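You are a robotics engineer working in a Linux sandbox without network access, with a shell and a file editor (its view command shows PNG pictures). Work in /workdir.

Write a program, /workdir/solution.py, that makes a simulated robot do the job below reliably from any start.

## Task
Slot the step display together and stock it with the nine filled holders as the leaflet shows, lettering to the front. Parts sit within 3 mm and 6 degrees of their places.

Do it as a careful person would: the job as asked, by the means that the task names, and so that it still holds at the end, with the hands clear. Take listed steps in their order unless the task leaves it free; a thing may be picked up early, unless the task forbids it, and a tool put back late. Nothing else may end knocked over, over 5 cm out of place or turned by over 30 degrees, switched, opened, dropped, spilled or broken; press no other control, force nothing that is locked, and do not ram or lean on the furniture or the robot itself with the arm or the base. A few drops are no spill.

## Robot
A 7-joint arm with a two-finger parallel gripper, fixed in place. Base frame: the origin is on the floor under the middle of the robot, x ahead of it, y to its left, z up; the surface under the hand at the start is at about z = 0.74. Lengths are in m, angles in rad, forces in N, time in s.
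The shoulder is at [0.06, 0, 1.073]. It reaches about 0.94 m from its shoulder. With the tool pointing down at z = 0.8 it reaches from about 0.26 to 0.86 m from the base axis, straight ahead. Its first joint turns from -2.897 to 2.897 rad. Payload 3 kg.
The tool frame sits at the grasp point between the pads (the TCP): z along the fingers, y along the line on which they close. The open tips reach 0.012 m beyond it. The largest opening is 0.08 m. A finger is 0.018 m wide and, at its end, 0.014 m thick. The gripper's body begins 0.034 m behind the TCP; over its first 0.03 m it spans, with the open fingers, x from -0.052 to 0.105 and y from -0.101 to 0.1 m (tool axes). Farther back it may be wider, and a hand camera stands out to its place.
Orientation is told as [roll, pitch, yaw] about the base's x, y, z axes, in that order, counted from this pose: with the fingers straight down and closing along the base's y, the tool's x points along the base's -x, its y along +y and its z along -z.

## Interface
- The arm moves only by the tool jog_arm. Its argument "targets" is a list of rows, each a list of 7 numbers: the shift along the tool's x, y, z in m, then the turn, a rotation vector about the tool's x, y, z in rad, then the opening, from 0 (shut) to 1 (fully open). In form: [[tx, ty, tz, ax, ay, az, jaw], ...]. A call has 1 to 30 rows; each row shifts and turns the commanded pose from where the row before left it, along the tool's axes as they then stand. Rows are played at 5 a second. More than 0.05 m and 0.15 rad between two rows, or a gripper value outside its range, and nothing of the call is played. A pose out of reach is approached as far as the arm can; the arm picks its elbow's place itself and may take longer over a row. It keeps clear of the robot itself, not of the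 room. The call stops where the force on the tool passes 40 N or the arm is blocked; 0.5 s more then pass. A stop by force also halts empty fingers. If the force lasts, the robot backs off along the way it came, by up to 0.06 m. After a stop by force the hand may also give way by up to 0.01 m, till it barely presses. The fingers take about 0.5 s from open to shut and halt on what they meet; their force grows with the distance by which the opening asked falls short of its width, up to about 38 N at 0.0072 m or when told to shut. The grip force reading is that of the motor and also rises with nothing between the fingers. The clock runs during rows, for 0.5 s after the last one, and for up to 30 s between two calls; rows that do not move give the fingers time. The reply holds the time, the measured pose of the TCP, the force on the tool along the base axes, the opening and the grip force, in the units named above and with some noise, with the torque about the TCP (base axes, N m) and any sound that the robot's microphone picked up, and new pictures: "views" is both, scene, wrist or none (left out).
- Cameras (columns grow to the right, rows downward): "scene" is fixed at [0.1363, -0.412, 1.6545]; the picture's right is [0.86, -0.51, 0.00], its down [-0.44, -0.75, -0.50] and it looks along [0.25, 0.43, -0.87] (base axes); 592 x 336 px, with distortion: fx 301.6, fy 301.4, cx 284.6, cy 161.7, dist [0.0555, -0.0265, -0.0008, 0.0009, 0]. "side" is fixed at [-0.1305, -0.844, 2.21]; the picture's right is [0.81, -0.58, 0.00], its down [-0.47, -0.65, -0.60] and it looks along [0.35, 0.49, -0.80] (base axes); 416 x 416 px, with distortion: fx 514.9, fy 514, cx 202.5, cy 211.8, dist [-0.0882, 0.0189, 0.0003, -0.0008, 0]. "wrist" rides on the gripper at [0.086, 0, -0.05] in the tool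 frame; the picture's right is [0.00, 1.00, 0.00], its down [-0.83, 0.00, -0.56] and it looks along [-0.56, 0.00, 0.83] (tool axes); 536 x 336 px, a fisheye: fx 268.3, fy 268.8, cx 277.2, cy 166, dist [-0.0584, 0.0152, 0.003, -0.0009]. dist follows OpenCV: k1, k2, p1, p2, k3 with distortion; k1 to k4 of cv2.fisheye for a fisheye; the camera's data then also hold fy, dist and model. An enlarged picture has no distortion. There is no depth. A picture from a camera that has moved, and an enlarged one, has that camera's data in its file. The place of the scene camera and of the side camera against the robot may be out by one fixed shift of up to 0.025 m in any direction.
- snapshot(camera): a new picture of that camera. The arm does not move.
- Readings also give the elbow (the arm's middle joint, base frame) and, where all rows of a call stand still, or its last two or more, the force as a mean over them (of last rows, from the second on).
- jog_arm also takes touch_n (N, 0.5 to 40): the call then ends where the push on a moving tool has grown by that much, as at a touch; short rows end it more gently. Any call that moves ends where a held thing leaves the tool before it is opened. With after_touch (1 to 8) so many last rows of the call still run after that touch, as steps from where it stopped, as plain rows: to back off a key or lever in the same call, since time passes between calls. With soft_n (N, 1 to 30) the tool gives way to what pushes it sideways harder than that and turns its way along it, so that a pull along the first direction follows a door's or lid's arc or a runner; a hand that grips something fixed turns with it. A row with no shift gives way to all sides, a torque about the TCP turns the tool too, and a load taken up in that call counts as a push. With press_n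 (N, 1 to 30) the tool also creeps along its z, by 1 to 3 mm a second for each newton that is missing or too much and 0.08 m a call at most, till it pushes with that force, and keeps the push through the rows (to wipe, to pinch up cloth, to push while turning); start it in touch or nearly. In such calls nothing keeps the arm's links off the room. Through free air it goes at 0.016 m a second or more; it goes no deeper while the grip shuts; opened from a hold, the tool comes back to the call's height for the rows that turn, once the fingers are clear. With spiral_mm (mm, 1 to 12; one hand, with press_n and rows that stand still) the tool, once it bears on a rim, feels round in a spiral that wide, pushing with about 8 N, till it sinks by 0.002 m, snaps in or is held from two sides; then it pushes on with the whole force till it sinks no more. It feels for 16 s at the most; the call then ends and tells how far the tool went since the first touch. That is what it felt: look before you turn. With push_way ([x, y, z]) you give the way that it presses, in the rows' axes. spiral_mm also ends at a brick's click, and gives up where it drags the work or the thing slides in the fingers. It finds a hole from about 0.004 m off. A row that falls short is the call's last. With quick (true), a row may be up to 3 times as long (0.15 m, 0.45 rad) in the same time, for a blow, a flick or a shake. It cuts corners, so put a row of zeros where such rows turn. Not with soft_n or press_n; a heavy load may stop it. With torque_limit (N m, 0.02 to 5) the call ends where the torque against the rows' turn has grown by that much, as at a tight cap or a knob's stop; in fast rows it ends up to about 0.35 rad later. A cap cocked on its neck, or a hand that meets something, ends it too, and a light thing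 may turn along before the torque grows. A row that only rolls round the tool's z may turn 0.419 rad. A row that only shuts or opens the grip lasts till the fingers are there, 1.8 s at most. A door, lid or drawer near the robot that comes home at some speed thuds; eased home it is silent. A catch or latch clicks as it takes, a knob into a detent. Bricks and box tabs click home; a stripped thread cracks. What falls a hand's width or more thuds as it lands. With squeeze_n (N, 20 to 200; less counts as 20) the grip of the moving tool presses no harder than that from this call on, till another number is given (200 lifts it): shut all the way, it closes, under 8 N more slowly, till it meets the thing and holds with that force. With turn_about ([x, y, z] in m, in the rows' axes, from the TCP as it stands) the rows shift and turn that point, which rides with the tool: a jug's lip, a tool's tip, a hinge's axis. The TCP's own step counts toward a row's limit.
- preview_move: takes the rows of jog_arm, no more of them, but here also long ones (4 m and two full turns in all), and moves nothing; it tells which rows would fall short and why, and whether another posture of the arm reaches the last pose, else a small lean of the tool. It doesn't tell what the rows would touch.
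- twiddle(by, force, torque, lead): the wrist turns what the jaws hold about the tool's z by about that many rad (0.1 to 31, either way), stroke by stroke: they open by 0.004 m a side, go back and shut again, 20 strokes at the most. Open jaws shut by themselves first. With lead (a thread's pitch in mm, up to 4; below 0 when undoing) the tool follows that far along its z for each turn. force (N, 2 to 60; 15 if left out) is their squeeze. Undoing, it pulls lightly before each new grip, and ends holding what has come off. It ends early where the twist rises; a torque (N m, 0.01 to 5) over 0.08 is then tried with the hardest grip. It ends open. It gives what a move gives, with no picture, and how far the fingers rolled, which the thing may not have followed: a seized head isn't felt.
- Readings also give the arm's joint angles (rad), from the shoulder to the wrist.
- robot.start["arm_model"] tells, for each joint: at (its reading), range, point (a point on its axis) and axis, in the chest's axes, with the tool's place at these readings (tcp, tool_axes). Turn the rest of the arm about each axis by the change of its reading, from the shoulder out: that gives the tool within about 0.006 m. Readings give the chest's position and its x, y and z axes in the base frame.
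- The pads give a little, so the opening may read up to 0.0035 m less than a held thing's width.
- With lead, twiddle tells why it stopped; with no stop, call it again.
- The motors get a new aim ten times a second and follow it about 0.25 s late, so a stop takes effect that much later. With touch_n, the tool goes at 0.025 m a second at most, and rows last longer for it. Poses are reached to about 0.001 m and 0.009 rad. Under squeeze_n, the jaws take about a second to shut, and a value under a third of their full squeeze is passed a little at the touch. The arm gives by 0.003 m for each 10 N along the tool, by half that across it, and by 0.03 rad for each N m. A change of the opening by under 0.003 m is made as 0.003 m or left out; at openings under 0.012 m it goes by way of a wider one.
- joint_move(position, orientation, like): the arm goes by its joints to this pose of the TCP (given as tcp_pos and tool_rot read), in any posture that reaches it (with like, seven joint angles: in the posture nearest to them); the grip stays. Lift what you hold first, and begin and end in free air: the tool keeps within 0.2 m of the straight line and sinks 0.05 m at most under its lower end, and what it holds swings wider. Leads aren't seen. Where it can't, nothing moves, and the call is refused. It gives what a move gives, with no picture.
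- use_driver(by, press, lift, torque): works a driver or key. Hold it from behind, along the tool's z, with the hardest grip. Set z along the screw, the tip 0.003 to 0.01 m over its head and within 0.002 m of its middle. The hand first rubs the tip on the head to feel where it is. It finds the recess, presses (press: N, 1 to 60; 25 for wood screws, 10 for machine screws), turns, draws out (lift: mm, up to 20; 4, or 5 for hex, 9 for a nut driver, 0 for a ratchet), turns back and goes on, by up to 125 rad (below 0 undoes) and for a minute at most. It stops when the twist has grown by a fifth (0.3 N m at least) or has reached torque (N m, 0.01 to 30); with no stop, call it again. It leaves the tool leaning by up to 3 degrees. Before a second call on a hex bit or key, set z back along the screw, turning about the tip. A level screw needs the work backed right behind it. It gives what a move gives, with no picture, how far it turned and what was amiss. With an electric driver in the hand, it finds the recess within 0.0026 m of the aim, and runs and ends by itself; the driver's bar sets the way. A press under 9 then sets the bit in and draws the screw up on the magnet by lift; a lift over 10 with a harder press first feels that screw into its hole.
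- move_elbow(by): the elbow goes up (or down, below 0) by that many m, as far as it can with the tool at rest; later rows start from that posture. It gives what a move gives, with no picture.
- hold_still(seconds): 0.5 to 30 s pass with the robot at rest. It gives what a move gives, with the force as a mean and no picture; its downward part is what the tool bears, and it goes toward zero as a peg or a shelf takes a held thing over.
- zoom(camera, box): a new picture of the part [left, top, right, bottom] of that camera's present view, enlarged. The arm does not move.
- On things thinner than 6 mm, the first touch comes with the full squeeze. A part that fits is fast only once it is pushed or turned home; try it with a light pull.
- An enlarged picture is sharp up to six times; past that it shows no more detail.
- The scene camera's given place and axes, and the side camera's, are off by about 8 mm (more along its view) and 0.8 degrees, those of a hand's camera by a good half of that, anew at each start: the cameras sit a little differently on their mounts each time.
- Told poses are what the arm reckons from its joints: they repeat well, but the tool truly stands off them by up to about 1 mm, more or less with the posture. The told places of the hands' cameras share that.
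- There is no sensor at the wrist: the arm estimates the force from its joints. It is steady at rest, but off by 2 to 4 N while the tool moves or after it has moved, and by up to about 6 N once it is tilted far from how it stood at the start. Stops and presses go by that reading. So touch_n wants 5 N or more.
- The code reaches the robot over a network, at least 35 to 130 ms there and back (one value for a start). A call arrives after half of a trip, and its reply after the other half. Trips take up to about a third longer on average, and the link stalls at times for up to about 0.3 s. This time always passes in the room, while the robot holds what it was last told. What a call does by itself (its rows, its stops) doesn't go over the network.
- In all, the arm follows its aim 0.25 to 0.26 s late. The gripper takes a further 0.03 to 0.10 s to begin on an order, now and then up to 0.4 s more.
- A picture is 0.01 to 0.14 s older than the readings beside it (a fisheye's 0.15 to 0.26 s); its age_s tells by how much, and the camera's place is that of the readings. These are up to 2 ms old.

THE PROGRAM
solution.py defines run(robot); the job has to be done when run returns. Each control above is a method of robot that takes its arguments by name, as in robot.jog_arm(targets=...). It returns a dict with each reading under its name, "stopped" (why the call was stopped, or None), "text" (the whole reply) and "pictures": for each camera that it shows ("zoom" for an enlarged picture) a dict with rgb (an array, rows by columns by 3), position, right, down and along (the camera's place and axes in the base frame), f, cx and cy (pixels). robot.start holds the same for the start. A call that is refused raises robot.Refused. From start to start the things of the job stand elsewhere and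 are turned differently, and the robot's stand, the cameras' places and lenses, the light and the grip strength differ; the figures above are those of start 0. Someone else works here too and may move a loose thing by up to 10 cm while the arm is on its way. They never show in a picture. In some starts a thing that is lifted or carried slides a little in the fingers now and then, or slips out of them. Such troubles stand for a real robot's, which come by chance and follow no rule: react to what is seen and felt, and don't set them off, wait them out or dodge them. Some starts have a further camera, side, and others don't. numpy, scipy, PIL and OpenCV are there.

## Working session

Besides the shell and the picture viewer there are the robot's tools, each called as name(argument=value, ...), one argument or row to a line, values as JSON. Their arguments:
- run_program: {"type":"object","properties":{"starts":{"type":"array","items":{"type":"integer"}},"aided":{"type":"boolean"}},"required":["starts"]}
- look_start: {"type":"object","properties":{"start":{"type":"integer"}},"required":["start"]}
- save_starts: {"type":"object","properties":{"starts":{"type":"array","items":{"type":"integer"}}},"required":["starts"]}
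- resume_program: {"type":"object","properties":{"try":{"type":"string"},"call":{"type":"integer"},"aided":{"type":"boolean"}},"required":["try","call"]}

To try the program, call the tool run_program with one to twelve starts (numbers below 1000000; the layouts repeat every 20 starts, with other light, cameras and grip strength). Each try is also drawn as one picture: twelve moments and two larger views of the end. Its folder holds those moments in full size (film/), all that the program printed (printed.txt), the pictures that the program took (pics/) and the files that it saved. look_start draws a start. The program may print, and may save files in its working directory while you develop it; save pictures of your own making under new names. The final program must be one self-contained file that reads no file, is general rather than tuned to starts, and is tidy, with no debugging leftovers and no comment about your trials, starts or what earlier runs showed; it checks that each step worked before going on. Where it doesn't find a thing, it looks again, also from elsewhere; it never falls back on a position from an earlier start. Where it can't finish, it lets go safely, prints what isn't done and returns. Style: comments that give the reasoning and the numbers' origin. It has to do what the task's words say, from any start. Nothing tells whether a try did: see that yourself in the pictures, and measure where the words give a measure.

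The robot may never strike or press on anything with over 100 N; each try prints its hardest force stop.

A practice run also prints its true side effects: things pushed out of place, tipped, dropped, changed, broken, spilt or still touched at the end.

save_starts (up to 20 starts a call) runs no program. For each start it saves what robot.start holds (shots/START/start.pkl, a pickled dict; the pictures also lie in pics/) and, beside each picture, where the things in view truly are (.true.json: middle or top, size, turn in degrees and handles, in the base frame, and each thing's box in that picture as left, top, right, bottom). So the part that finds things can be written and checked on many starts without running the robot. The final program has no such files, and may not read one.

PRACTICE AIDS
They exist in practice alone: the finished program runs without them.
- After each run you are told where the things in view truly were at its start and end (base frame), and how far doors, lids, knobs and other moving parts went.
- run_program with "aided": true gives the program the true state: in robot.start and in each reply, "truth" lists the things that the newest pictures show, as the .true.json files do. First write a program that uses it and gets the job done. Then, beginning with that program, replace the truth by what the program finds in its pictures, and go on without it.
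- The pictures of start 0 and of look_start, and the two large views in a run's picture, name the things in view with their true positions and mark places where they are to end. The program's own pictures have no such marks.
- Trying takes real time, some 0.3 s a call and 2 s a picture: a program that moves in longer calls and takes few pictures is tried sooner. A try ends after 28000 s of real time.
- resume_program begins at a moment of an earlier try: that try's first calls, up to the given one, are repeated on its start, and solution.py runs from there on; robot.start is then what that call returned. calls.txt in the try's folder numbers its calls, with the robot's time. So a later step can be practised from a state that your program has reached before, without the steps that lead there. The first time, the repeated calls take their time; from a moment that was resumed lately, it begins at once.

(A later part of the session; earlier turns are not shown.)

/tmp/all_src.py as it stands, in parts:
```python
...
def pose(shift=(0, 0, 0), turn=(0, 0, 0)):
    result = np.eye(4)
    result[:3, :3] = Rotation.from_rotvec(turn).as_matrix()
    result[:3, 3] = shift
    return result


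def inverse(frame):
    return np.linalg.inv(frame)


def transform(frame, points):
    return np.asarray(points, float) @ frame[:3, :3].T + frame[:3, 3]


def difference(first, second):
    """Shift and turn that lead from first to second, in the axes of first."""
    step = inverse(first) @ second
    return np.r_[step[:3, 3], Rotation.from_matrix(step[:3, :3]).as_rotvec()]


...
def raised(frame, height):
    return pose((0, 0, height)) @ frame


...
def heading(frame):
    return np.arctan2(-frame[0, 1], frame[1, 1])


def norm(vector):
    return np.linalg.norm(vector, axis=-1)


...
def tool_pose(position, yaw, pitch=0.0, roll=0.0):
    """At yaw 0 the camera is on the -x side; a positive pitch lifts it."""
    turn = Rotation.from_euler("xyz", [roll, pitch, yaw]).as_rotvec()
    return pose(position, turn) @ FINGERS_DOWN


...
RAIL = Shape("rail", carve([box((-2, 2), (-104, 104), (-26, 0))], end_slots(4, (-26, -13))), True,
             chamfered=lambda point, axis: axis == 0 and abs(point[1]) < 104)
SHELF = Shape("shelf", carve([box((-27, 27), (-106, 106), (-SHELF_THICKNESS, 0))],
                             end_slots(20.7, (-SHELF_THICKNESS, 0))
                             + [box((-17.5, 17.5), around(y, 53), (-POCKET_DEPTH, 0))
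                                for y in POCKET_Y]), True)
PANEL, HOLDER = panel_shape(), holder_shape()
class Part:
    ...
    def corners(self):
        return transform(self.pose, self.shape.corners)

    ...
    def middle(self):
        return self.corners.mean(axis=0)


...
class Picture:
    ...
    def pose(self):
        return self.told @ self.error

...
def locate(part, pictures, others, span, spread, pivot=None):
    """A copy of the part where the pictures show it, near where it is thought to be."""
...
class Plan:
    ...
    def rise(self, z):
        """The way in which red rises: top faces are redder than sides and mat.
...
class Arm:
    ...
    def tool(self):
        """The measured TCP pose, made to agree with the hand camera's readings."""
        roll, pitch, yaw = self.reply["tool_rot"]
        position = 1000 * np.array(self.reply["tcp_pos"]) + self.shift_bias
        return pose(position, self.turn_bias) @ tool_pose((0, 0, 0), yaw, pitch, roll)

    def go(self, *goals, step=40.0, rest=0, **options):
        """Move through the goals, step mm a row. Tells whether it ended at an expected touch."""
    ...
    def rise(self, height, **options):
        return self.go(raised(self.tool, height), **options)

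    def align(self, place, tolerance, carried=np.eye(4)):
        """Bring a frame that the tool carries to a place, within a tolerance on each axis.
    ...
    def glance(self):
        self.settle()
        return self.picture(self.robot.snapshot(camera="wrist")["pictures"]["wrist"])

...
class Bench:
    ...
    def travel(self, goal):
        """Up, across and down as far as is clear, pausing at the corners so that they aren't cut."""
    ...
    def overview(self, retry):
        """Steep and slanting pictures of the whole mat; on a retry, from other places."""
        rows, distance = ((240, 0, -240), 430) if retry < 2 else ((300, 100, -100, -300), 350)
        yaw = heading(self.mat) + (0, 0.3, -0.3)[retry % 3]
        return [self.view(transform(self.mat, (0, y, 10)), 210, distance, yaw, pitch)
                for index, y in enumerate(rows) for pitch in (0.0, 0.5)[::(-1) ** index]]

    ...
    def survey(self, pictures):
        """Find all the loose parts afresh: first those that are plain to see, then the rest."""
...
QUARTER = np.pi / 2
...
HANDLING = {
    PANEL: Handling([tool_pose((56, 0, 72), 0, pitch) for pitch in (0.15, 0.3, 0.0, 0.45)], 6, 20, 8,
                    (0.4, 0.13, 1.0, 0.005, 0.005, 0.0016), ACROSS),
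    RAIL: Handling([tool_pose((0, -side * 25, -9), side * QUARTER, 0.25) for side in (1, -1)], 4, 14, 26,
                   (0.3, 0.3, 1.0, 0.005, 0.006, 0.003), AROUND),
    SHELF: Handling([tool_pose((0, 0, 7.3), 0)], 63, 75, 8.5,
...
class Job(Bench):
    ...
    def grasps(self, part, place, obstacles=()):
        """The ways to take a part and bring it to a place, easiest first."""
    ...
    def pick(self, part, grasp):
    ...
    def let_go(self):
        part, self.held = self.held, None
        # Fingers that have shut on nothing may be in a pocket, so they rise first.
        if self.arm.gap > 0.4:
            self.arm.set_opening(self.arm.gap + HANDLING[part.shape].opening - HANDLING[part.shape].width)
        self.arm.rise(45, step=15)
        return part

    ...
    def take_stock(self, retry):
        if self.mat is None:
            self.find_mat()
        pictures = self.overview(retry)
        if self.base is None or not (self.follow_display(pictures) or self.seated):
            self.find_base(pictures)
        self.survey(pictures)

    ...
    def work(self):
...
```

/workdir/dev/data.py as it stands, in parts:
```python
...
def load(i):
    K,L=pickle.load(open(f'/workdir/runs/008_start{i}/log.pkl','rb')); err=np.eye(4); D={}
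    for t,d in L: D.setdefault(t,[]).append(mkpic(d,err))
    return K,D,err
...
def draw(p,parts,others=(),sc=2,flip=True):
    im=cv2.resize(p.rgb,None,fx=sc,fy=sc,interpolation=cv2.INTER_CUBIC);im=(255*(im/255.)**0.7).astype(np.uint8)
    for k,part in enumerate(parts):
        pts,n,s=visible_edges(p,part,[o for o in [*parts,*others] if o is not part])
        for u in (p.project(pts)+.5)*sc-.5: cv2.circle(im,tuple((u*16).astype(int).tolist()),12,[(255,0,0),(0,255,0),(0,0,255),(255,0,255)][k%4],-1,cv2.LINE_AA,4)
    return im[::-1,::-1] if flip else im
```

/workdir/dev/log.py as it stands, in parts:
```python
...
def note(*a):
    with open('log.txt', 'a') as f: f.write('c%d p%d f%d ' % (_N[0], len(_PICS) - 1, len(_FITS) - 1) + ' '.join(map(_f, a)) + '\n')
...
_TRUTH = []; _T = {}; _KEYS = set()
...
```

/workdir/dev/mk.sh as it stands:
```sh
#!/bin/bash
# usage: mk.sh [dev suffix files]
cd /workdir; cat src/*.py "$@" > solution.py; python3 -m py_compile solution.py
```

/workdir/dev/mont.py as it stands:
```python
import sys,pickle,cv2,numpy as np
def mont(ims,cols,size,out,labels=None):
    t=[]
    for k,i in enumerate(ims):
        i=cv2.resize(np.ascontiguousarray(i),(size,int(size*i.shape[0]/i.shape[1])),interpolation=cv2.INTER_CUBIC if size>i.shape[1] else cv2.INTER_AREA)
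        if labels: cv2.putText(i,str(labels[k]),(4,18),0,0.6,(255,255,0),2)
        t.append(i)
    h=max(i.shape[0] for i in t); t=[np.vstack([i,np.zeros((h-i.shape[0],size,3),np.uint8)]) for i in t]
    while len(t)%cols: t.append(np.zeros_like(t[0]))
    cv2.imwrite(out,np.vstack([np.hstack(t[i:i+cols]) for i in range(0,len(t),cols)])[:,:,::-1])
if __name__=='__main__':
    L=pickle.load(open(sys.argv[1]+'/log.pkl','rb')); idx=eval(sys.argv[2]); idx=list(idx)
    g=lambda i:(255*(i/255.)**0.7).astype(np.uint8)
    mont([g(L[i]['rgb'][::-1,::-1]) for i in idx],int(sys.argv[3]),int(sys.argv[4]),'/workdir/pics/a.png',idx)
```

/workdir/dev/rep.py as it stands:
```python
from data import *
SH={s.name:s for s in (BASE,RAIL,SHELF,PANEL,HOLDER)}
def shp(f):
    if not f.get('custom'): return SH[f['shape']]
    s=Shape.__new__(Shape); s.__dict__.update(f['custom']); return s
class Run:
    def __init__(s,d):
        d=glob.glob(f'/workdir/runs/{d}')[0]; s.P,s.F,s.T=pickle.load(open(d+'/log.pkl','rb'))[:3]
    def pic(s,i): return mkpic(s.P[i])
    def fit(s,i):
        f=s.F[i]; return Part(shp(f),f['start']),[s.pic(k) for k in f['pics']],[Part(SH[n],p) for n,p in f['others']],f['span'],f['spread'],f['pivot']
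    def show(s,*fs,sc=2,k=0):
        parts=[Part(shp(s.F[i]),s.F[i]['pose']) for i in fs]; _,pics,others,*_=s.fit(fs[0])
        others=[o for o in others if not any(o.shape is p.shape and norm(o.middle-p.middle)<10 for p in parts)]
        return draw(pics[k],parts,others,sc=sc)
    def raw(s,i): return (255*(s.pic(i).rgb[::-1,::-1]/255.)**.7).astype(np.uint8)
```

View /tmp/a.png

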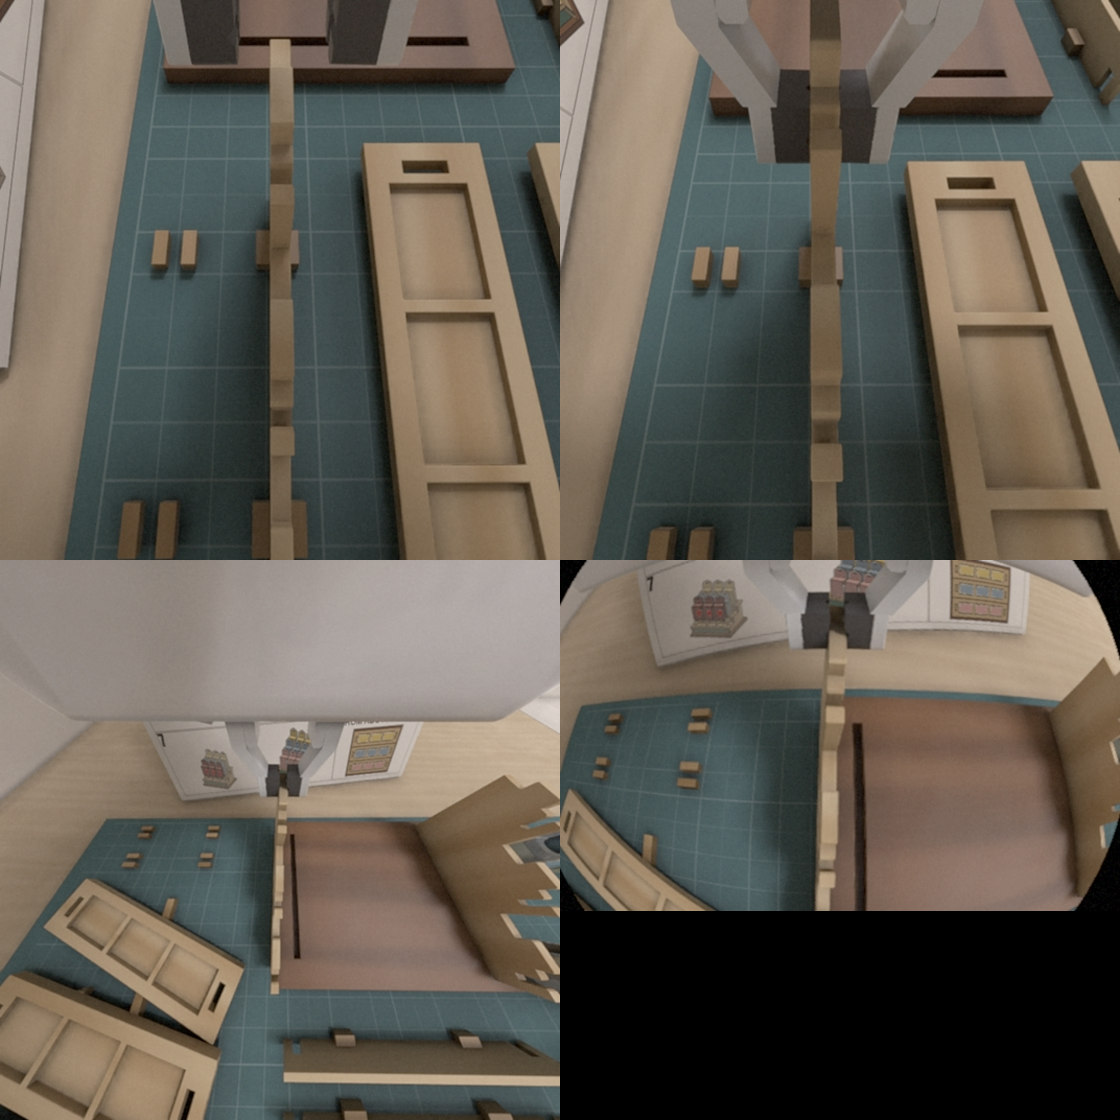

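View /tmp/b.png

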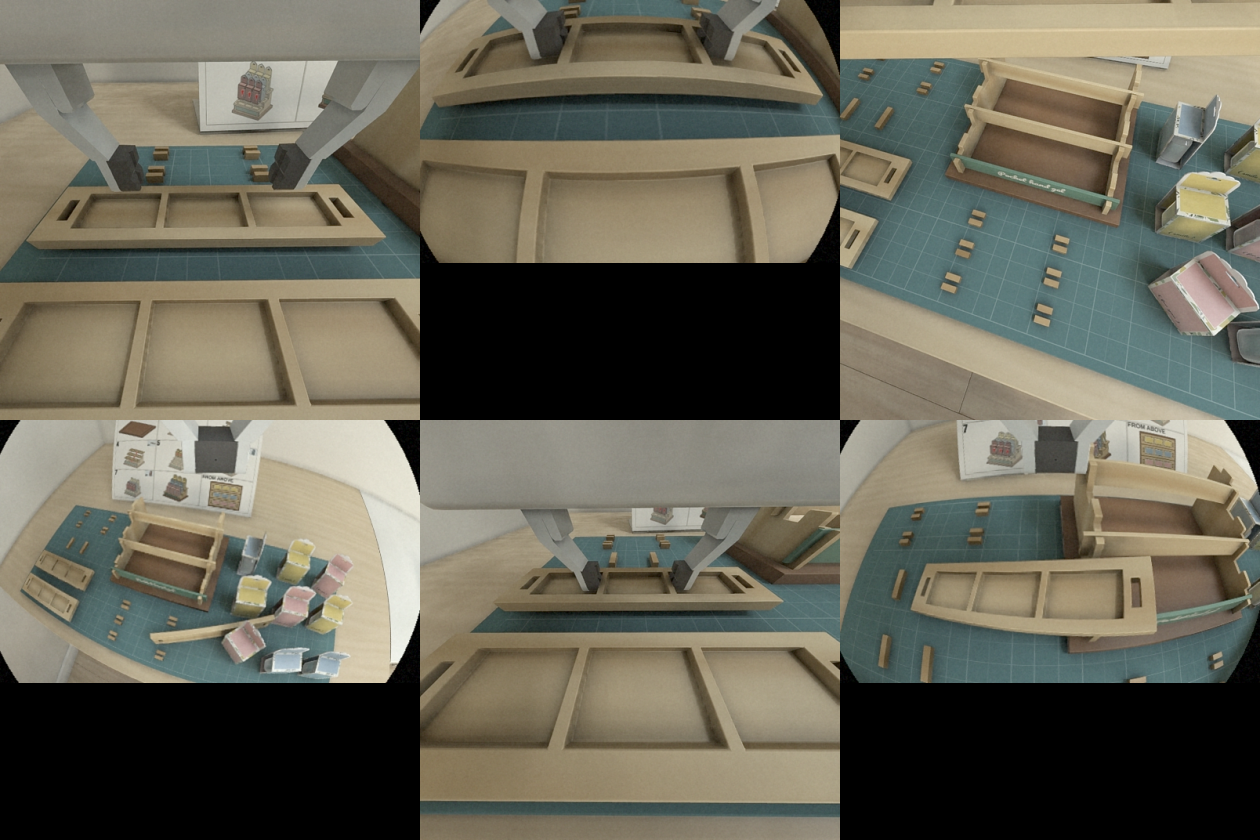

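```bash
cd /workdir && dev/lg 017_start7514 "== middle shelf" 42 120 | grep -v "proud\|seat \|SETBACK"; echo; grep -v " align" runs/017_start2001/log.txt | grep -B4 -A3 "SETBACK" | cut -c1-120; grep -v " align" runs/017_start11920/log.txt | grep -B4 -A1 "SETBACK" | cut -c1-120;  grep -v " align" runs/017_start4204/log.txt | grep -B6 "SETBACK" | cut -c1-120; sed -n 489,492p runs/017_start4204/calls.txt; grep -h " shut" runs/017_start*/log.txt | awk '$5>50{print $5,$6,$9}' | tr '\n' ';'
```

```text
c301 p62 f249 == middle shelf 466.40
c305 p63 f250  pick 0.82 [-0.29 -0.13 0.14 3.95 0.62 -2.44]
c307 p63 f250  down [0.35 -0.18 0.22 -7.63 -0.84 -2.76] [-0.70 -1.00 0.70]
c308 p63 f250  shut 61.90 40.90 [-0.30 -1.30 1.80]
c310 p64 f260   grip 0.79 [0.22 -0.32 0.61 0.01 -1.90 -1.97] 61.90 MOVED
c314 p65 f270   grip 0.71 [0.32 -0.10 3.00 -1.17 -9.32 7.81] 61.90 MOVED
c314 p65 f271   display 8 0.79 [-0.57 0.81 0.11 -0.62 1.16 0.05]
c318 p66 f281   grip 0.76 [0.17 0.09 -0.02 0.62 2.96 1.57] 61.90 MOVED
c324 p66 f282  sink [0 0] [-0.32 0.45 -0.05 1.26 2.29 -1.27] [0.10 -0.30 -0.50]
c326 p67 f292   grip 0.68 [-0.11 -0.09 -0.07 0.58 -0.01 0.85] 61.90 MOVED
c330 p68 f293  placed 0.69 0.70 [0.27 0.18 0.25 0.59 -3.55 2.83] 0.23
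c330 p68 f293 == front shelf 522.60
c334 p69 f294  pick 0.81 [-0.27 -0.21 0.38 4.47 1.50 -2.57]
c336 p69 f294  down [0.45 -0.10 0.19 -0.43 -1.74 -0.51] [-1.20 0.50 1.60]
c337 p69 f294  shut 61.90 40.50 [-1.20 0.10 3.70]
c339 p70 f304   grip 0.77 [0.25 -0.24 0.26 -0.83 0.43 -2.00] 61.90 MOVED
c341 p70 f304 !! jog_arm stopped in row 4: the held thing left the tool; the commanded pose is now the measured one
c362 p77 f305   display 8 0.70 [0.19 0.55 0.19 0.25 -0.84 2.88]
c362 p77 f324 == front shelf 566.60
c366 p78 f325  pick 0.82 [-0.50 -0.54 0.21 0.71 1.62 -1.13]
c368 p78 f325  down [0.31 -0.41 0.38 -1.16 -2.41 3.63] [-2.40 0.00 2.30]
c369 p78 f325  shut 61.90 40.80 [-1.20 -1.60 6.00]
c371 p79 f327   grip 0.78 [0.10 0.15 0.10 -1.80 -0.29 0.17] 61.90 
c373 p79 f327 !! {'heard': 'thud'}
c373 p79 f327 !! jog_arm stopped in row 6: the held thing left the tool; the commanded pose is now the measured one
c400 p88 f328   display 8 0.68 [-0.17 0.57 0.38 0.01 -1.35 2.01]
c400 p88 f347 == front shelf 627.90
c404 p89 f348  pick 0.83 [-0.20 -0.45 0.41 3.24 2.19 -1.14]
c406 p89 f348  down [-0.31 -0.60 0.33 -1.37 2.48 2.27] [-1.50 -1.30 4.20]
c407 p89 f348  shut 61.90 40.60 [-0.70 -1.70 4.00]
c409 p90 f350   grip 0.81 [-0.31 -0.13 0.23 -1.42 1.34 -0.19] 61.90 
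c411 p90 f350 !! jog_arm stopped in row 4: the held thing left the tool; the commanded pose is now the measured one
c413 p91 f350 real time 1351.81 {'hold_still': 137.51719427108765, 'snapshot': 6.430774211883545, 'jog_arm': 816.9860599

c437 p104 f443 == pink holder (front centre) 750.50
c442 p105 f444  pick 0.77 [-2.00 0.14 0.19 0.67 2.05 -2.55]
c444 p105 f444  down [0.08 -0.30 0.21 1.62 -2.55 1.77] [-1.70 -0.40 -0.90]
c445 p105 f444  shut 0.00 28.10 [-1.60 -1.10 -1.00]
c448 p106 f444 !! SETBACK the holder isn't between the fingers
c469 p113 f445   display 8 0.66 [-0.24 -0.03 0.29 -2.47 -1.20 2.07]
c469 p113 f447   found holder pink 0.75 0.62 [-66.85 -262.36 -11.89 -0.00 0.01 -0.03]
c469 p113 f449   found holder pink 0.68 0.76 [33.75 -344.15 -12.57 0.00 0.01 0.21]
c388 p90 f400 == blue holder (middle right) 653.20
c392 p91 f401  pick 0.79 [-1.69 0.48 0.73 -2.48 1.45 -14.22]
c395 p91 f401  down [-0.49 0.26 0.36 -2.33 -8.47 1.58] [-0.70 0.30 0.90]
c396 p91 f401  shut 0.00 17.60 [-0.60 0.20 0.90]
c399 p92 f401 !! SETBACK the holder isn't between the fingers
c420 p99 f402   display 8 0.55 [0.12 0.01 0.82 -3.38 -0.84 2.60]
c484 p111 f414  pick 0.89 [0.16 0.47 0.75 2.23 -6.88 -1.12]
c486 p111 f414  down [0.75 0.01 0.67 3.31 -5.33 2.91] [-3.90 0.30 -3.60]
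c487 p111 f414  shut 0.90 28.00 [-4.00 0.30 -3.70]
c489 p112 f424   grip 0.85 [-0.41 0.98 0.19 -1.12 2.12 -8.23] 0.90 MOVED
c491 p112 f424 !! {'heard': 'thud'}
c491 p112 f424 !! jog_arm stopped in row 12: the held thing left the tool; the commanded pose is now the measured one
c491 p112 f424 !! SETBACK stopped in row 12: the held thing left the tool
489 834.1 s zoom
490 840.7 s jog_arm
491 843.8 s jog_arm
492 845.0 s hold_still
62.00 44.10 1.00];62.00 44.10 4.10];62.00 43.70 2.10];62.30 22.70 3.00];62.30 23.00 2.80];62.30 23.00 3.30];62.10 35.60 0.60];62.10 35.80 0.70];62.10 35.90 0.60];62.20 34.00 0.90];62.20 33.80 2.50];62.20 34.00 4.00];62.20 28.10 0.10];62.20 27.50 -1.90];62.20 27.80 -0.30];62.20 30.00 0.00];62.10 41.60 -0.50];62.10 41.60 -0.70];62.10 41.70 0.70];61.90 40.50 1.50];61.90 40.90 1.80];61.90 40.50 3.70];61.90 40.80 6.00];61.90 40.60 4.00];62.10 37.60 -0.50];62.10 37.00 -0.10];62.10 37.40 -0.20];
```

```bash
cd /workdir && dev/lg 017_start7514 "== front rail" 62 110 | grep -v "seat \|SETBACK\|display" | cut -d' ' -f1,2,4- ; cat dev/exp1.py | head -40; cat > /tmp/a.py <<'E'
from rep import *
r=Run('017_start9718')
p=r.pic(22); q=r.pic(23)
g=inverse(r.pic(21).tool)@r.F[92]['pose']
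res=[]
for sw in np.arange(-1.4,0.3,0.1):
    f=locate(Part(PANEL,p.tool@pose((0,0,15),(0,sw,0))@g),[p],[],(30,0,30,0,0.05,0),(20,.5,20,.005,.1,.004),p.tool)
    res.append((f.support,difference(p.tool,f.pose@inverse(g)).round(2),f))
res.sort(key=lambda x:-x[0])
for x in res[:4]: print(x[:2], x[2].corners[:,2].min())
cv2.imwrite('/tmp/a.png',cv2.resize(r.raw(22)[:,:,::-1],None,fx=1.5,fy=1.5))
print(r.raw(22).shape)
E
dev/py /tmp/a.py; ls runs/017_start9718/film
```

```text
c98 p26 == front rail 169.90
c102 p27  pick 0.88 [0.36 -0.51 0.04 0.11 0.01 -3.77]
c104 p27  down [0.19 0.64 0.46 -0.06 -0.31 3.29] [1.60 1.30 0.50]
c105 p27  shut 3.40 41.00 [0.00 0.10 1.40]
c107 p28   grip 0.74 [0.50 -0.61 -3.00 -0.85 -0.24 0.68] 3.40 MOVED
c111 p29   grip 0.79 [0.27 -0.17 -2.01 -0.25 0.84 0.03] 3.40 MOVED
c115 p30   grip 0.84 [-0.02 0.05 0.06 0.24 -0.50 -0.39] 3.40 
c119 p30  sink [0 0] [0.24 -0.53 3.44 1.47 -0.51 1.68] [-0.40 1.20 2.00]
c124 p31   grip 0.83 [-0.01 0.01 0.07 -0.02 -0.53 0.15] 3.40 
c127 p31  sink [0 0] [0.43 0.19 3.56 0.97 -1.13 1.53] [-0.70 1.00 3.50]
c131 p32   grip 0.83 [-0.01 0.02 0.07 0.18 -0.45 -0.33] 3.40 
c135 p32  sink [0.00 0.70] [-0.01 1.33 3.63 1.37 -2.09 2.68] [-2.70 0.10 1.70]
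c139 p33   grip 0.83 [-0.00 -0.01 0.04 -0.06 -0.21 0.14] 3.40 
c142 p33  sink [0.00 -0.70] [0.11 0.02 7.34 -0.94 2.75 3.17] [-1.60 -1.10 0.60]
c146 p34   grip 0.77 [-0.15 -0.01 0.16 0.80 -1.53 -1.91] 3.60 
c149 p34  sink [0.70 0.00] [0.78 0.92 5.97 -7.79 -3.61 0.23] [-0.20 -2.90 0.60]
c153 p35   grip 0.80 [-0.21 0.14 1.88 0.51 -0.72 -0.90] 3.60 MOVED
c158 p35  sink [-0.70 0.00] [-0.49 0.88 3.95 -3.49 -1.83 -2.10] [0.20 -0.10 2.30]
c162 p36   grip 0.83 [0.01 0.00 0.00 -0.17 -0.40 0.42] 3.60 
c168 p36  sink [0.00 1.40] [0.56 1.91 14.08 -10.54 -0.54 1.39] [-1.20 -0.10 4.10]
c172 p37   grip 0.81 [0.10 0.01 -0.07 -0.40 0.46 0.97] 3.60 
c178 p37  sink [0.00 -1.40] [0.23 -0.63 1.43 -7.96 2.82 0.83] [-3.20 0.20 4.20]
c180 p38   grip 0.79 [0.14 -0.10 -1.15 -0.53 -0.08 1.02] 3.60 MOVED
c180 p38   proud 1.97 3.36
c184 p39  placed 0.88 0.89 [0.24 -0.66 0.01 0.10 -0.00 -0.66] 2.58
c184 p39 == middle rail 299.40
c188 p40  pick 0.87 [0.02 -0.26 -0.12 0.42 0.32 -6.07]
c190 p40  down [-0.58 -0.09 -0.27 -5.74 -4.00 -2.16] [0.30 0.50 0.50]
c191 p40  shut 3.40 40.60 [0.00 0.40 0.70]
c193 p41   grip 0.81 [0.12 0.28 0.05 -0.78 -0.20 2.59] 3.40 
c197 p42   grip 0.77 [0.08 -0.05 0.30 1.22 65.67 -3.93] 3.40 MOVED
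c200 p43   grip 0.79 [0.01 -0.01 0.02 -0.08 -0.40 0.24] 3.40 
c203 p43  sink [0 0] [-0.08 0.34 2.55 -15.91 -1.57 -0.69] [-0.50 -3.50 8.20]
c207 p44   grip 0.78 [0.01 0.00 0.00 -0.04 -0.30 0.12] 3.40 
c210 p44  sink [0 0] [0.49 -0.15 16.33 0.69 -0.20 2.12] [-0.50 0.40 1.50]
c214 p45   grip 0.80 [-0.00 0.01 0.02 0.03 -0.33 -0.07] 3.40 
c216 p45  sink [0.00 0.70] [0.41 0.95 16.60 0.97 0.09 -0.22] [0.50 -0.20 1.50]
c220 p46   grip 0.79 [-0.00 0.01 0.00 -0.03 -0.41 0.13] 3.40 
c223 p46  sink [0.00 -0.70] [0.58 -0.66 4.33 3.56 0.22 1.70] [-1.00 -2.00 0.80]
c227 p47   grip 0.79 [-0.00 -0.01 0.02 -0.06 -0.36 0.19] 3.40 
c230 p47  sink [0.70 0.00] [0.85 0.23 16.85 2.51 0.18 -0.96] [0.40 -2.00 0.50]
c234 p48   grip 0.81 [-0.00 -0.01 0.02 -0.12 -0.43 0.38] 3.40 
c236 p48  sink [-0.70 0.00] [-0.29 0.33 0.10 -15.16 -1.11 0.60] [-1.70 -2.10 6.50]
c238 p49   grip 0.77 [-0.28 0.24 2.01 -0.34 -0.44 1.75] 3.40 MOVED
c238 p49   proud -3.62 -0.93
c242 p50  placed 0.87 0.88 [-0.78 0.26 -0.05 0.24 -0.01 0.71] 1.74
def _work(self):
    self.find_mat(); pictures = self.overview(); self.find_base(pictures); self.survey(pictures); arm = self.arm
    shelves = [p for p in self.parts if p.shape is SHELF]
    def tilt(): return max([t['tilt'] for t in _TRUTH[-1][1] if 'shelf' in t['name']] or [-1])
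    for k in range(16):
        part = shelves[k % 3]; z, f = ((8.3, 200), (6.8, 200), (8.3, 20), (6.8, 20))[k % 4]
        grasp = tool_pose((0, 0, z), 0); arm.opening = 75
        self.travel(raised(part.pose @ grasp, 22))
        found = locate(part, [arm.look(part.corners)], self.parts, (8, 8, 0, 0, 0, 0.06), RESTING)
        if found.support < .55: note('lost', k); continue
        part.pose = found.pose; home = part.pose.copy()
        arm.align(raised(part.pose @ grasp, 12), (0.8, 0.4, 0.8, 0.01, 0.01, 0.007))
        arm.go(at_height(arm.tool, (part.pose @ grasp)[2, 3]), step=4, squeeze_n=f); f0 = arm.reply['force'][2]
        arm.opening = 0; arm.go(rest=6); z0 = arm.tool[2, 3] - home[2, 3]
        self.held, self.grip = part, inverse(arm.tool) @ part.pose; g0 = self.grip
        arm.rise(20, step=8); T = [tilt()]
        arm.reply = self.robot.hold_still(seconds=4); T.append(tilt())
        for j in range(2):
            self.travel(self.base.pose @ pose((0, 0, 110)) @ grasp); T.append(tilt())
            self.travel(raised(home @ grasp, 25)); T.append(tilt())
        self.measure_grip(arm.look(transform(arm.tool @ self.grip, SHELF.corners), margin=30))
        note('EXP', z, f, 'z', z0, 'F', f0, arm.gap, T, difference(g0, self.grip)[[0, 2, 4]] * [1, 1, 1000])
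        arm.go(raised(home @ grasp, 1.5), step=4, touch_n=10); self.held = None; arm.set_opening(75); arm.rise(20); part.pose = home
Job.work = _work
(np.float64(0.40287146468791213), array([-3.6 , -0.09, 24.67, -0.  , -1.25,  0.  ])) 685.3228720143351
(np.float64(0.3574807000587899), array([-3.66,  0.28, 18.88, -0.01, -1.07,  0.01])) 702.0139409805993
(np.float64(0.3567038925079146), array([16.15, -0.14, 40.89, -0.  ,  0.12, -0.  ])) 740.4595416634903
(np.float64(0.35583510766954213), array([ 0.11,  0.21, 14.82,  0.  , -0.1 , -0.  ])) 760.7666752253821
(536, 536, 3)
00_0s.png
01_12s.png
02_36s.png
03_50s.png
04_85s.png
05_102s.png
06_114s.png
07_138s.png
08_157s.png
09_175s.png
10_239s.png
11_277s.png
```

```bash
cd /workdir && grep -n "def draw" -A14 dev/data.py | head -30; cat > /tmp/a.py <<'E'
from rep import *
r=Run('017_start7514')
def held(i,name):
    ps=[Part(SH[n],p) for n,p,c,s in r.P[i+1]['parts']]
    t=r.pic(i).tool
    h=min([p for p in ps if p.shape.name==name],key=lambda p:norm(p.middle-t[:3,3]))
    return draw(r.pic(i),[h],[p for p in ps if p is not h],sc=2)
ims=[held(i,'rail') for i in (28,29,42)]
print([i.shape for i in ims])
mont([i[:,i.shape[1]//2-260:i.shape[1]//2+260] for i in ims],3,480,'/tmp/a.png')
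E
dev/py /tmp/a.py
```

```text
20:def draw(p,parts,others=(),sc=2,flip=True):
21-    im=cv2.resize(p.rgb,None,fx=sc,fy=sc,interpolation=cv2.INTER_CUBIC);im=(255*(im/255.)**0.7).astype(np.uint8)
22-    for k,part in enumerate(parts):
23-        pts,n,s=visible_edges(p,part,[o for o in [*parts,*others] if o is not part])
24-        for u in (p.project(pts)+.5)*sc-.5: cv2.circle(im,tuple((u*16).astype(int).tolist()),12,[(255,0,0),(0,255,0),(0,0,255),(255,0,255)][k%4],-1,cv2.LINE_AA,4)
25-    return im[::-1,::-1] if flip else im
[(1072, 1072, 3), (1072, 1072, 3), (1072, 1072, 3)]
```

View /tmp/a.png

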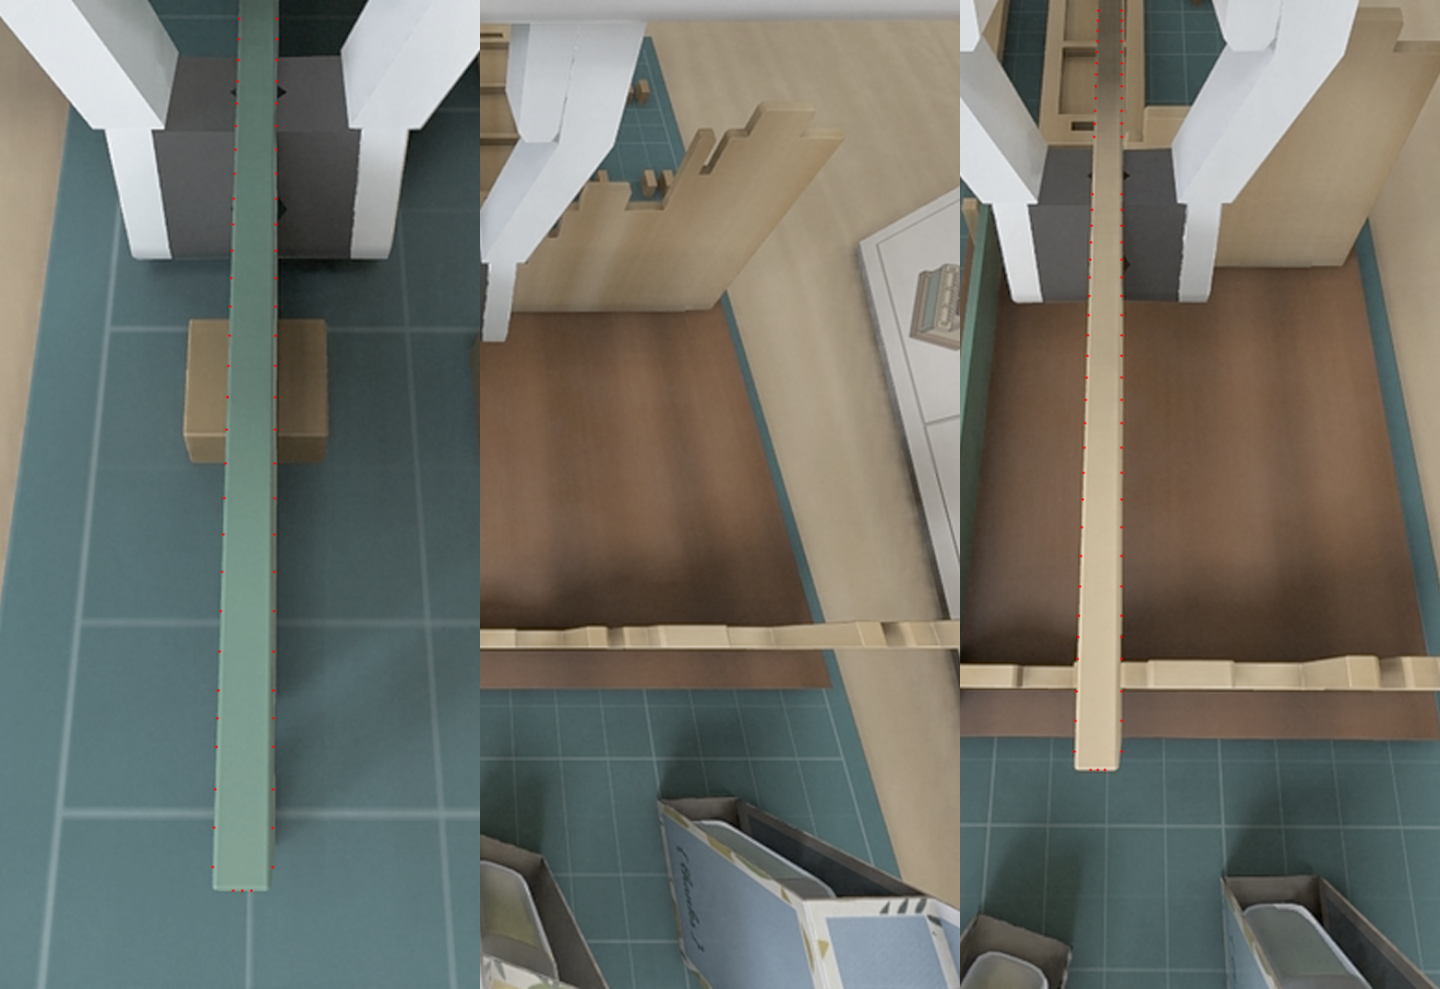

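```bash
cd /workdir && python3 -c "
import json,glob
f=sorted(glob.glob('shots/1/pics/*wrist*.true.json')+glob.glob('shots/1/*wrist*.true.json'))[0]
d=json.load(open(f)); d=d if isinstance(d,list) else d.get('things',d); print(d[0] if isinstance(d,list) else d)"
cat > dev/exp2.py <<'E'
def _work(self):
    self.take_stock(0); arm = self.arm
    NAMES = {SHELF: 'shelf', PANEL: 'panel', RAIL: ('rail', 'board'), HOLDER: 'holder'}
    def truth(part):
        names = NAMES[part.shape]; names = names if isinstance(names, tuple) else (names,)
        guess = transform(arm.tool @ self.grip, part.shape.corners).mean(axis=0)
        ts = [t for t in _TRUTH[-1][1] if any(n in t['name'] for n in names)]
        t = min(ts, key=lambda t: norm(1000 * np.array(t['middle']) - guess))
        return np.r_[1000 * np.array(t['middle']) - guess, t['tilt']]
    kinds = [('width', SHELF, tool_pose((0, 0, -2), -QUARTER), 66), ('rail', RAIL, None, 14), ('holder', HOLDER, None, 14), ('panel', PANEL, None, 20),
             ('rib', SHELF, tool_pose((0, 0, 8), 0), 75), ('railmid', RAIL, tool_pose((0, 0, -12), QUARTER, 0), 14), ('deep', HOLDER, 'deep', 14)]
    gone = []
    for k in range(42):
        kind, shape, grasp, opening = kinds[k % 7]
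        parts = [p for p in self.loose if p.shape is shape and p not in gone]
        if not parts: continue
        part = min(parts, key=lambda p: norm(p.middle[:2]))
        if grasp is None or isinstance(grasp, str):
            gs = self.grasps(part, part.pose)
            if not gs: gone.append(part); continue
            grasp = gs[0] if grasp is None else raised(gs[0], -22)
        HANDLING[shape].opening = opening; HANDLING[SHELF].width = 54 if kind == 'width' else 63
        T = []
        try:
            self.pick(part, grasp); home = self.origin; t0 = truth(part); T.append(t0)
            top = raised(arm.tool, 110); there = pose(self.base.pose[:3, 1] * (120 if shape in (HOLDER, RAIL) else -120)) @ top
            for goal in (top, there, top):
                try: arm.go(goal)
                finally: T.append(truth(part))
            change = [(i, t.round(0)) for i, t in enumerate(T) if abs(t - (T[i - 1] if i else 0)).max() > 2]
            note('EXP', kind, arm.reply['finger_force'], change or '')
            if T[-1][3] > 12: gone.append(part); self.travel(tool_pose(transform(self.base.pose, (0, 0, 170)), heading(self.base.pose))); self.let_go(); continue
            self.grip = inverse(arm.tool) @ pose(T[-1][:3] * (abs(T[-1][:3]) > 2)) @ arm.tool @ self.grip
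            arm.go(raised(home, 22) @ inverse(self.grip))
            arm.align(raised(home, 16), HANDLING[shape].tolerance, self.grip)
            arm.rise(-16.5, step=3, touch_n=8); self.let_go().pose = home
        except Setback as e:
            note('EXP', kind, 'LOST', str(e)[:45], [t.round(0) for t in T]); self.held = None; arm.rise(50); arm.glance()
            if T and T[-1][3] < 3:
                self.survey(self.overview(0)); gone = [p for p in self.loose if any(norm(p.middle - g.middle) < 5 for g in gone)]
            else: gone.append(part)
Job.work = _work
def _run(robot): Job(robot).work()
E
dev/mk.sh dev/log.py dev/exp2.py
```

```text
{'name': 'stepped side panel', 'centre': [0.234, 0.794, 0.797], 'size': [0.006, 0.168, 0.103], 'yaw': -135.0, 'tilt': 0, 'foot_top_z': [0.746, 0.848], 'box': [551, 59, 557, 71]}
```

```bash
cd /workdir && sed -i "s/t\['middle'\]/t['centre']/g" dev/exp2.py && echo "Job.measure_grip = lambda self, picture: None" >> dev/exp2.py && dev/mk.sh dev/log.py dev/exp2.py
```

```text
(no output)
```

run_program(
  starts=[7514,5309,4204,9718,1205],
  aided=true,
)

```text
start 7514: the program ran to its end; ended at 1428 s after 945 calls; force stops 0; side effects: none; picture: runs/018_start7514/film.png
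truly, at the start (base frame, m): stepped side panel middle [0.199, 0.688, 0.797], turned -135.0 degrees; stepped side panel middle [0.231, 0.72, 0.797], turned -135.0 degrees; name board middle [0.218, 0.337, 0.759], turned -45.0 degrees; pocket shelf middle [0.034, 0.532, 0.758], turned -45.0 degrees; filled gift holder middle [0.499, 0.247, 0.804], turned -47.0 degrees; filled gift holder middle [0.382, 0.244, 0.804], turned -143.0 degrees; filled gift holder middle [0.61, 0.268, 0.804], turned 21.0 degrees; notched rail middle [0.243, 0.362, 0.759], turned -45.0 degrees; pocket shelf middle [0.091, 0.588, 0.758], turned -45.0 degrees; filled gift holder middle [0.486, 0.118, 0.804], turned -51.0 degrees; filled gift holder middle [0.511, 0.376, 0.804], turned -44.0 degrees; filled gift holder middle [0.428, 0.176, 0.804], turned -37.0 degrees; notched rail middle [0.269, 0.387, 0.759], turned -45.0 degrees; pocket shelf middle [0.147, 0.645, 0.758], turned -45.0 degrees; filled gift holder middle [0.557, 0.189, 0.804], turned -55.0 degrees; filled gift holder middle [0.569, 0.318, 0.804], turned -48.0 degrees
truly, at the end (base frame, m): stepped side panel middle [0.202, 0.684, 0.797], turned -135.0 degrees; stepped side panel middle [0.23, 0.72, 0.797], turned -135.0 degrees; name board middle [0.075, 0.198, 0.002], turned -175.0 degrees; pocket shelf middle [0.035, 0.535, 0.758], turned -45.0 degrees; filled gift holder middle [0.499, 0.247, 0.804], turned -47.0 degrees; filled gift holder middle [0.382, 0.245, 0.804], turned -144.0 degrees; filled gift holder middle [0.61, 0.268, 0.804], turned 22.0 degrees; notched rail middle [0.227, 0.36, 0.754], turned -45.0 degrees; pocket shelf middle [0.09, 0.588, 0.758], turned -45.0 degrees; filled gift holder middle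 [0.486, 0.118, 0.804], turned -51.0 degrees; filled gift holder middle [0.511, 0.376, 0.804], turned -44.0 degrees; filled gift holder middle [0.428, 0.176, 0.804], turned -37.0 degrees; notched rail middle [0.269, 0.387, 0.759], turned -45.0 degrees; pocket shelf middle [0.147, 0.645, 0.758], turned -45.0 degrees; filled gift holder middle [0.557, 0.189, 0.804], turned -55.0 degrees; filled gift holder middle [0.569, 0.318, 0.804], turned -48.0 degrees

start 5309: the program ran to its end; ended at 1229 s after 905 calls; force stops 0; side effects: none; picture: runs/018_start5309/film.png
truly, at the start (base frame, m): stepped side panel middle [0.234, 0.794, 0.797], turned -135.0 degrees; stepped side panel middle [0.266, 0.826, 0.797], turned -135.0 degrees; name board middle [0.253, 0.443, 0.759], turned -45.0 degrees; pocket shelf middle [0.069, 0.638, 0.758], turned -45.0 degrees; filled gift holder middle [0.534, 0.353, 0.804], turned -47.0 degrees; filled gift holder middle [0.42, 0.351, 0.804], turned -88.0 degrees; filled gift holder middle [0.661, 0.352, 0.804], turned -67.0 degrees; notched rail middle [0.279, 0.468, 0.759], turned -45.0 degrees; pocket shelf middle [0.126, 0.694, 0.758], turned -45.0 degrees; filled gift holder middle [0.521, 0.224, 0.804], turned -51.0 degrees; filled gift holder middle [0.536, 0.492, 0.804], turned -138.0 degrees; filled gift holder middle [0.463, 0.282, 0.804], turned -37.0 degrees; notched rail middle [0.304, 0.494, 0.759], turned -45.0 degrees; pocket shelf middle [0.182, 0.751, 0.758], turned -45.0 degrees; filled gift holder middle [0.592, 0.295, 0.804], turned -55.0 degrees; filled gift holder middle [0.605, 0.424, 0.804], turned -48.0 degrees
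truly, at the end (base frame, m): stepped side panel middle [0.234, 0.795, 0.797], turned -135.0 degrees; stepped side panel middle [0.266, 0.826, 0.797], turned -135.0 degrees; name board middle [0.207, 0.464, 0.752], turned -46.0 degrees; pocket shelf middle [0.068, 0.641, 0.758], turned -45.0 degrees; filled gift holder middle [0.534, 0.353, 0.804], turned -47.0 degrees; filled gift holder middle [0.42, 0.351, 0.804], turned -88.0 degrees; filled gift holder middle [0.661, 0.352, 0.804], turned -66.0 degrees; notched rail middle [0.278, 0.469, 0.759], turned -45.0 degrees; pocket shelf middle [0.126, 0.694, 0.758], turned -45.0 degrees; filled gift holder middle [0.521, 0.224, 0.804], turned -51.0 degrees; filled gift holder middle [0.536, 0.492, 0.804], turned -138.0 degrees; filled gift holder middle [0.468, 0.28, 0.804], turned -35.0 degrees; notched rail middle [0.304, 0.494, 0.759], turned -45.0 degrees; pocket shelf middle [0.182, 0.751, 0.758], turned -45.0 degrees; filled gift holder middle [0.592, 0.295, 0.804], turned -55.0 degrees; filled gift holder middle [0.605, 0.424, 0.804], turned -48.0 degrees

start 4204: the program ran to its end; ended at 1435 s after 982 calls; force stops 0; side effects: none; picture: runs/018_start4204/film.png
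truly, at the start (base frame, m): stepped side panel middle [0.269, 0.759, 0.797], turned -135.0 degrees; stepped side panel middle [0.301, 0.791, 0.797], turned -135.0 degrees; name board middle [0.289, 0.407, 0.759], turned -45.0 degrees; pocket shelf middle [0.105, 0.602, 0.758], turned -45.0 degrees; filled gift holder middle [0.569, 0.318, 0.804], turned -47.0 degrees; filled gift holder middle [0.441, 0.305, 0.804], turned -40.0 degrees; filled gift holder middle [0.698, 0.33, 0.804], turned -33.0 degrees; notched rail middle [0.314, 0.433, 0.759], turned -45.0 degrees; pocket shelf middle [0.161, 0.659, 0.758], turned -45.0 degrees; filled gift holder middle [0.561, 0.207, 0.804], turned 34.0 degrees; filled gift holder middle [0.582, 0.446, 0.804], turned -44.0 degrees; filled gift holder middle [0.499, 0.247, 0.804], turned -37.0 degrees; notched rail middle [0.339, 0.458, 0.759], turned -45.0 degrees; pocket shelf middle [0.218, 0.716, 0.758], turned -45.0 degrees; filled gift holder middle [0.627, 0.26, 0.804], turned -55.0 degrees; filled gift holder middle [0.64, 0.388, 0.804], turned -48.0 degrees
truly, at the end (base frame, m): stepped side panel middle [0.27, 0.758, 0.797], turned -135.0 degrees; stepped side panel middle [0.301, 0.79, 0.797], turned -135.0 degrees; name board middle [0.286, 0.409, 0.759], turned -45.0 degrees; pocket shelf middle [0.103, 0.601, 0.758], turned -43.0 degrees; filled gift holder middle [0.569, 0.318, 0.804], turned -47.0 degrees; filled gift holder middle [0.445, 0.299, 0.804], turned -35.0 degrees; filled gift holder middle [0.698, 0.33, 0.804], turned -33.0 degrees; notched rail middle [0.314, 0.433, 0.759], turned -45.0 degrees; pocket shelf middle [0.161, 0.659, 0.758], turned -45.0 degrees; filled gift holder middle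 [0.561, 0.207, 0.804], turned 34.0 degrees; filled gift holder middle [0.582, 0.446, 0.804], turned -44.0 degrees; filled gift holder middle [0.499, 0.247, 0.804], turned -37.0 degrees; notched rail middle [0.339, 0.458, 0.759], turned -45.0 degrees; pocket shelf middle [0.218, 0.716, 0.758], turned -45.0 degrees; filled gift holder middle [0.627, 0.26, 0.804], turned -55.0 degrees; filled gift holder middle [0.64, 0.388, 0.804], turned -48.0 degrees

start 9718: the program ran to its end; ended at 473 s after 326 calls; force stops 0; side effects: none; picture: runs/018_start9718/film.png
truly, at the start (base frame, m): stepped side panel middle [0.269, 0.688, 0.797], turned -135.0 degrees; stepped side panel middle [0.301, 0.72, 0.797], turned -135.0 degrees; name board middle [0.289, 0.337, 0.759], turned -45.0 degrees; pocket shelf middle [0.105, 0.532, 0.758], turned -45.0 degrees; filled gift holder middle [0.571, 0.23, 0.804], turned 149.0 degrees; filled gift holder middle [0.441, 0.234, 0.804], turned -40.0 degrees; filled gift holder middle [0.698, 0.26, 0.804], turned -33.0 degrees; notched rail middle [0.314, 0.362, 0.759], turned -45.0 degrees; pocket shelf middle [0.161, 0.588, 0.758], turned -45.0 degrees; filled gift holder middle [0.557, 0.118, 0.804], turned -51.0 degrees; filled gift holder middle [0.582, 0.376, 0.804], turned -44.0 degrees; filled gift holder middle [0.499, 0.176, 0.804], turned -37.0 degrees; notched rail middle [0.339, 0.387, 0.759], turned -45.0 degrees; pocket shelf middle [0.218, 0.645, 0.758], turned -45.0 degrees; filled gift holder middle [0.627, 0.189, 0.804], turned -55.0 degrees; filled gift holder middle [0.64, 0.318, 0.804], turned -48.0 degrees
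truly, at the end (base frame, m): stepped side panel middle [0.269, 0.688, 0.797], turned -135.0 degrees; stepped side panel middle [0.301, 0.72, 0.797], turned -135.0 degrees; name board middle [0.29, 0.335, 0.759], turned -45.0 degrees; pocket shelf middle [0.103, 0.531, 0.758], turned -45.0 degrees; filled gift holder middle [0.57, 0.23, 0.804], turned 149.0 degrees; filled gift holder middle [0.441, 0.236, 0.804], turned -40.0 degrees; filled gift holder middle [0.698, 0.26, 0.804], turned -33.0 degrees; notched rail middle [0.314, 0.362, 0.759], turned -45.0 degrees; pocket shelf middle [0.161, 0.588, 0.758], turned -45.0 degrees; filled gift holder middle [0.557, 0.118, 0.804], turned -51.0 degrees; filled gift holder middle [0.582, 0.376, 0.804], turned -44.0 degrees; filled gift holder middle [0.499, 0.176, 0.804], turned -37.0 degrees; notched rail middle [0.339, 0.387, 0.759], turned -45.0 degrees; pocket shelf middle [0.218, 0.645, 0.758], turned -45.0 degrees; filled gift holder middle [0.627, 0.189, 0.804], turned -55.0 degrees; filled gift holder middle [0.64, 0.318, 0.804], turned -48.0 degrees
~~~~~~^^
  File "solution.py", line 1411, in _work
    note('EXP', kind, 'LOST', str(e)[:45], [t.round(0) for t in T]); self.held = None; arm.rise(50); arm.glance()
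                                                                                       ~~~~~~~~^^^^
  File "solution.py", line 712, in rise
    return self.go(raised(self.tool, height), **options)
           ~~~~~~~^^^^^^^^^^^^^^^^^^^^^^^^^^^^^^^^^^^^^^
  File "solution.py", line 708, in go
    raise Setback(stop.split(";")[0] if stop else "a pose is out of reach")
<run_path>.Setback: stopped in row 1: the held thing left the tool

start 1205: the program ran to its end; ended at 1191 s after 822 calls; force stops 0; side effects: none; picture: runs/018_start1205/film.png
truly, at the start (base frame, m): stepped side panel middle [0.305, 0.723, 0.797], turned -135.0 degrees; stepped side panel middle [0.337, 0.755, 0.797], turned -135.0 degrees; name board middle [0.324, 0.372, 0.759], turned -45.0 degrees; pocket shelf middle [0.14, 0.567, 0.758], turned -45.0 degrees; filled gift holder middle [0.605, 0.282, 0.804], turned -47.0 degrees; filled gift holder middle [0.476, 0.27, 0.804], turned -40.0 degrees; filled gift holder middle [0.733, 0.295, 0.804], turned -33.0 degrees; notched rail middle [0.349, 0.397, 0.759], turned -45.0 degrees; pocket shelf middle [0.197, 0.624, 0.758], turned -45.0 degrees; filled gift holder middle [0.592, 0.154, 0.804], turned -51.0 degrees; filled gift holder middle [0.617, 0.411, 0.804], turned -44.0 degrees; filled gift holder middle [0.534, 0.212, 0.804], turned -37.0 degrees; notched rail middle [0.375, 0.423, 0.759], turned -45.0 degrees; pocket shelf middle [0.253, 0.68, 0.758], turned -45.0 degrees; filled gift holder middle [0.68, 0.216, 0.804], turned 66.0 degrees; filled gift holder middle [0.675, 0.353, 0.804], turned -48.0 degrees
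truly, at the end (base frame, m): stepped side panel middle [0.297, 0.666, 0.768], turned -136.0 degrees; stepped side panel middle [0.337, 0.755, 0.797], turned -135.0 degrees; name board middle [0.314, 0.382, 0.759], turned -45.0 degrees; pocket shelf middle [0.126, 0.567, 0.758], turned -45.0 degrees; filled gift holder middle [0.605, 0.282, 0.804], turned -47.0 degrees; filled gift holder middle [0.476, 0.273, 0.804], turned -45.0 degrees; filled gift holder middle [0.733, 0.295, 0.804], turned -33.0 degrees; notched rail middle [0.35, 0.398, 0.759], turned -45.0 degrees; pocket shelf middle [0.197, 0.624, 0.758], turned -45.0 degrees; filled gift holder middle [0.592, 0.154, 0.804], turned -51.0 degrees; filled gift holder middle [0.617, 0.411, 0.804], turned -44.0 degrees; filled gift holder middle [0.534, 0.212, 0.804], turned -37.0 degrees; notched rail middle [0.375, 0.423, 0.759], turned -45.0 degrees; pocket shelf middle [0.253, 0.681, 0.758], turned -46.0 degrees; filled gift holder middle [0.68, 0.217, 0.804], turned 66.0 degrees; filled gift holder middle [0.675, 0.353, 0.804], turned -48.0 degrees
```

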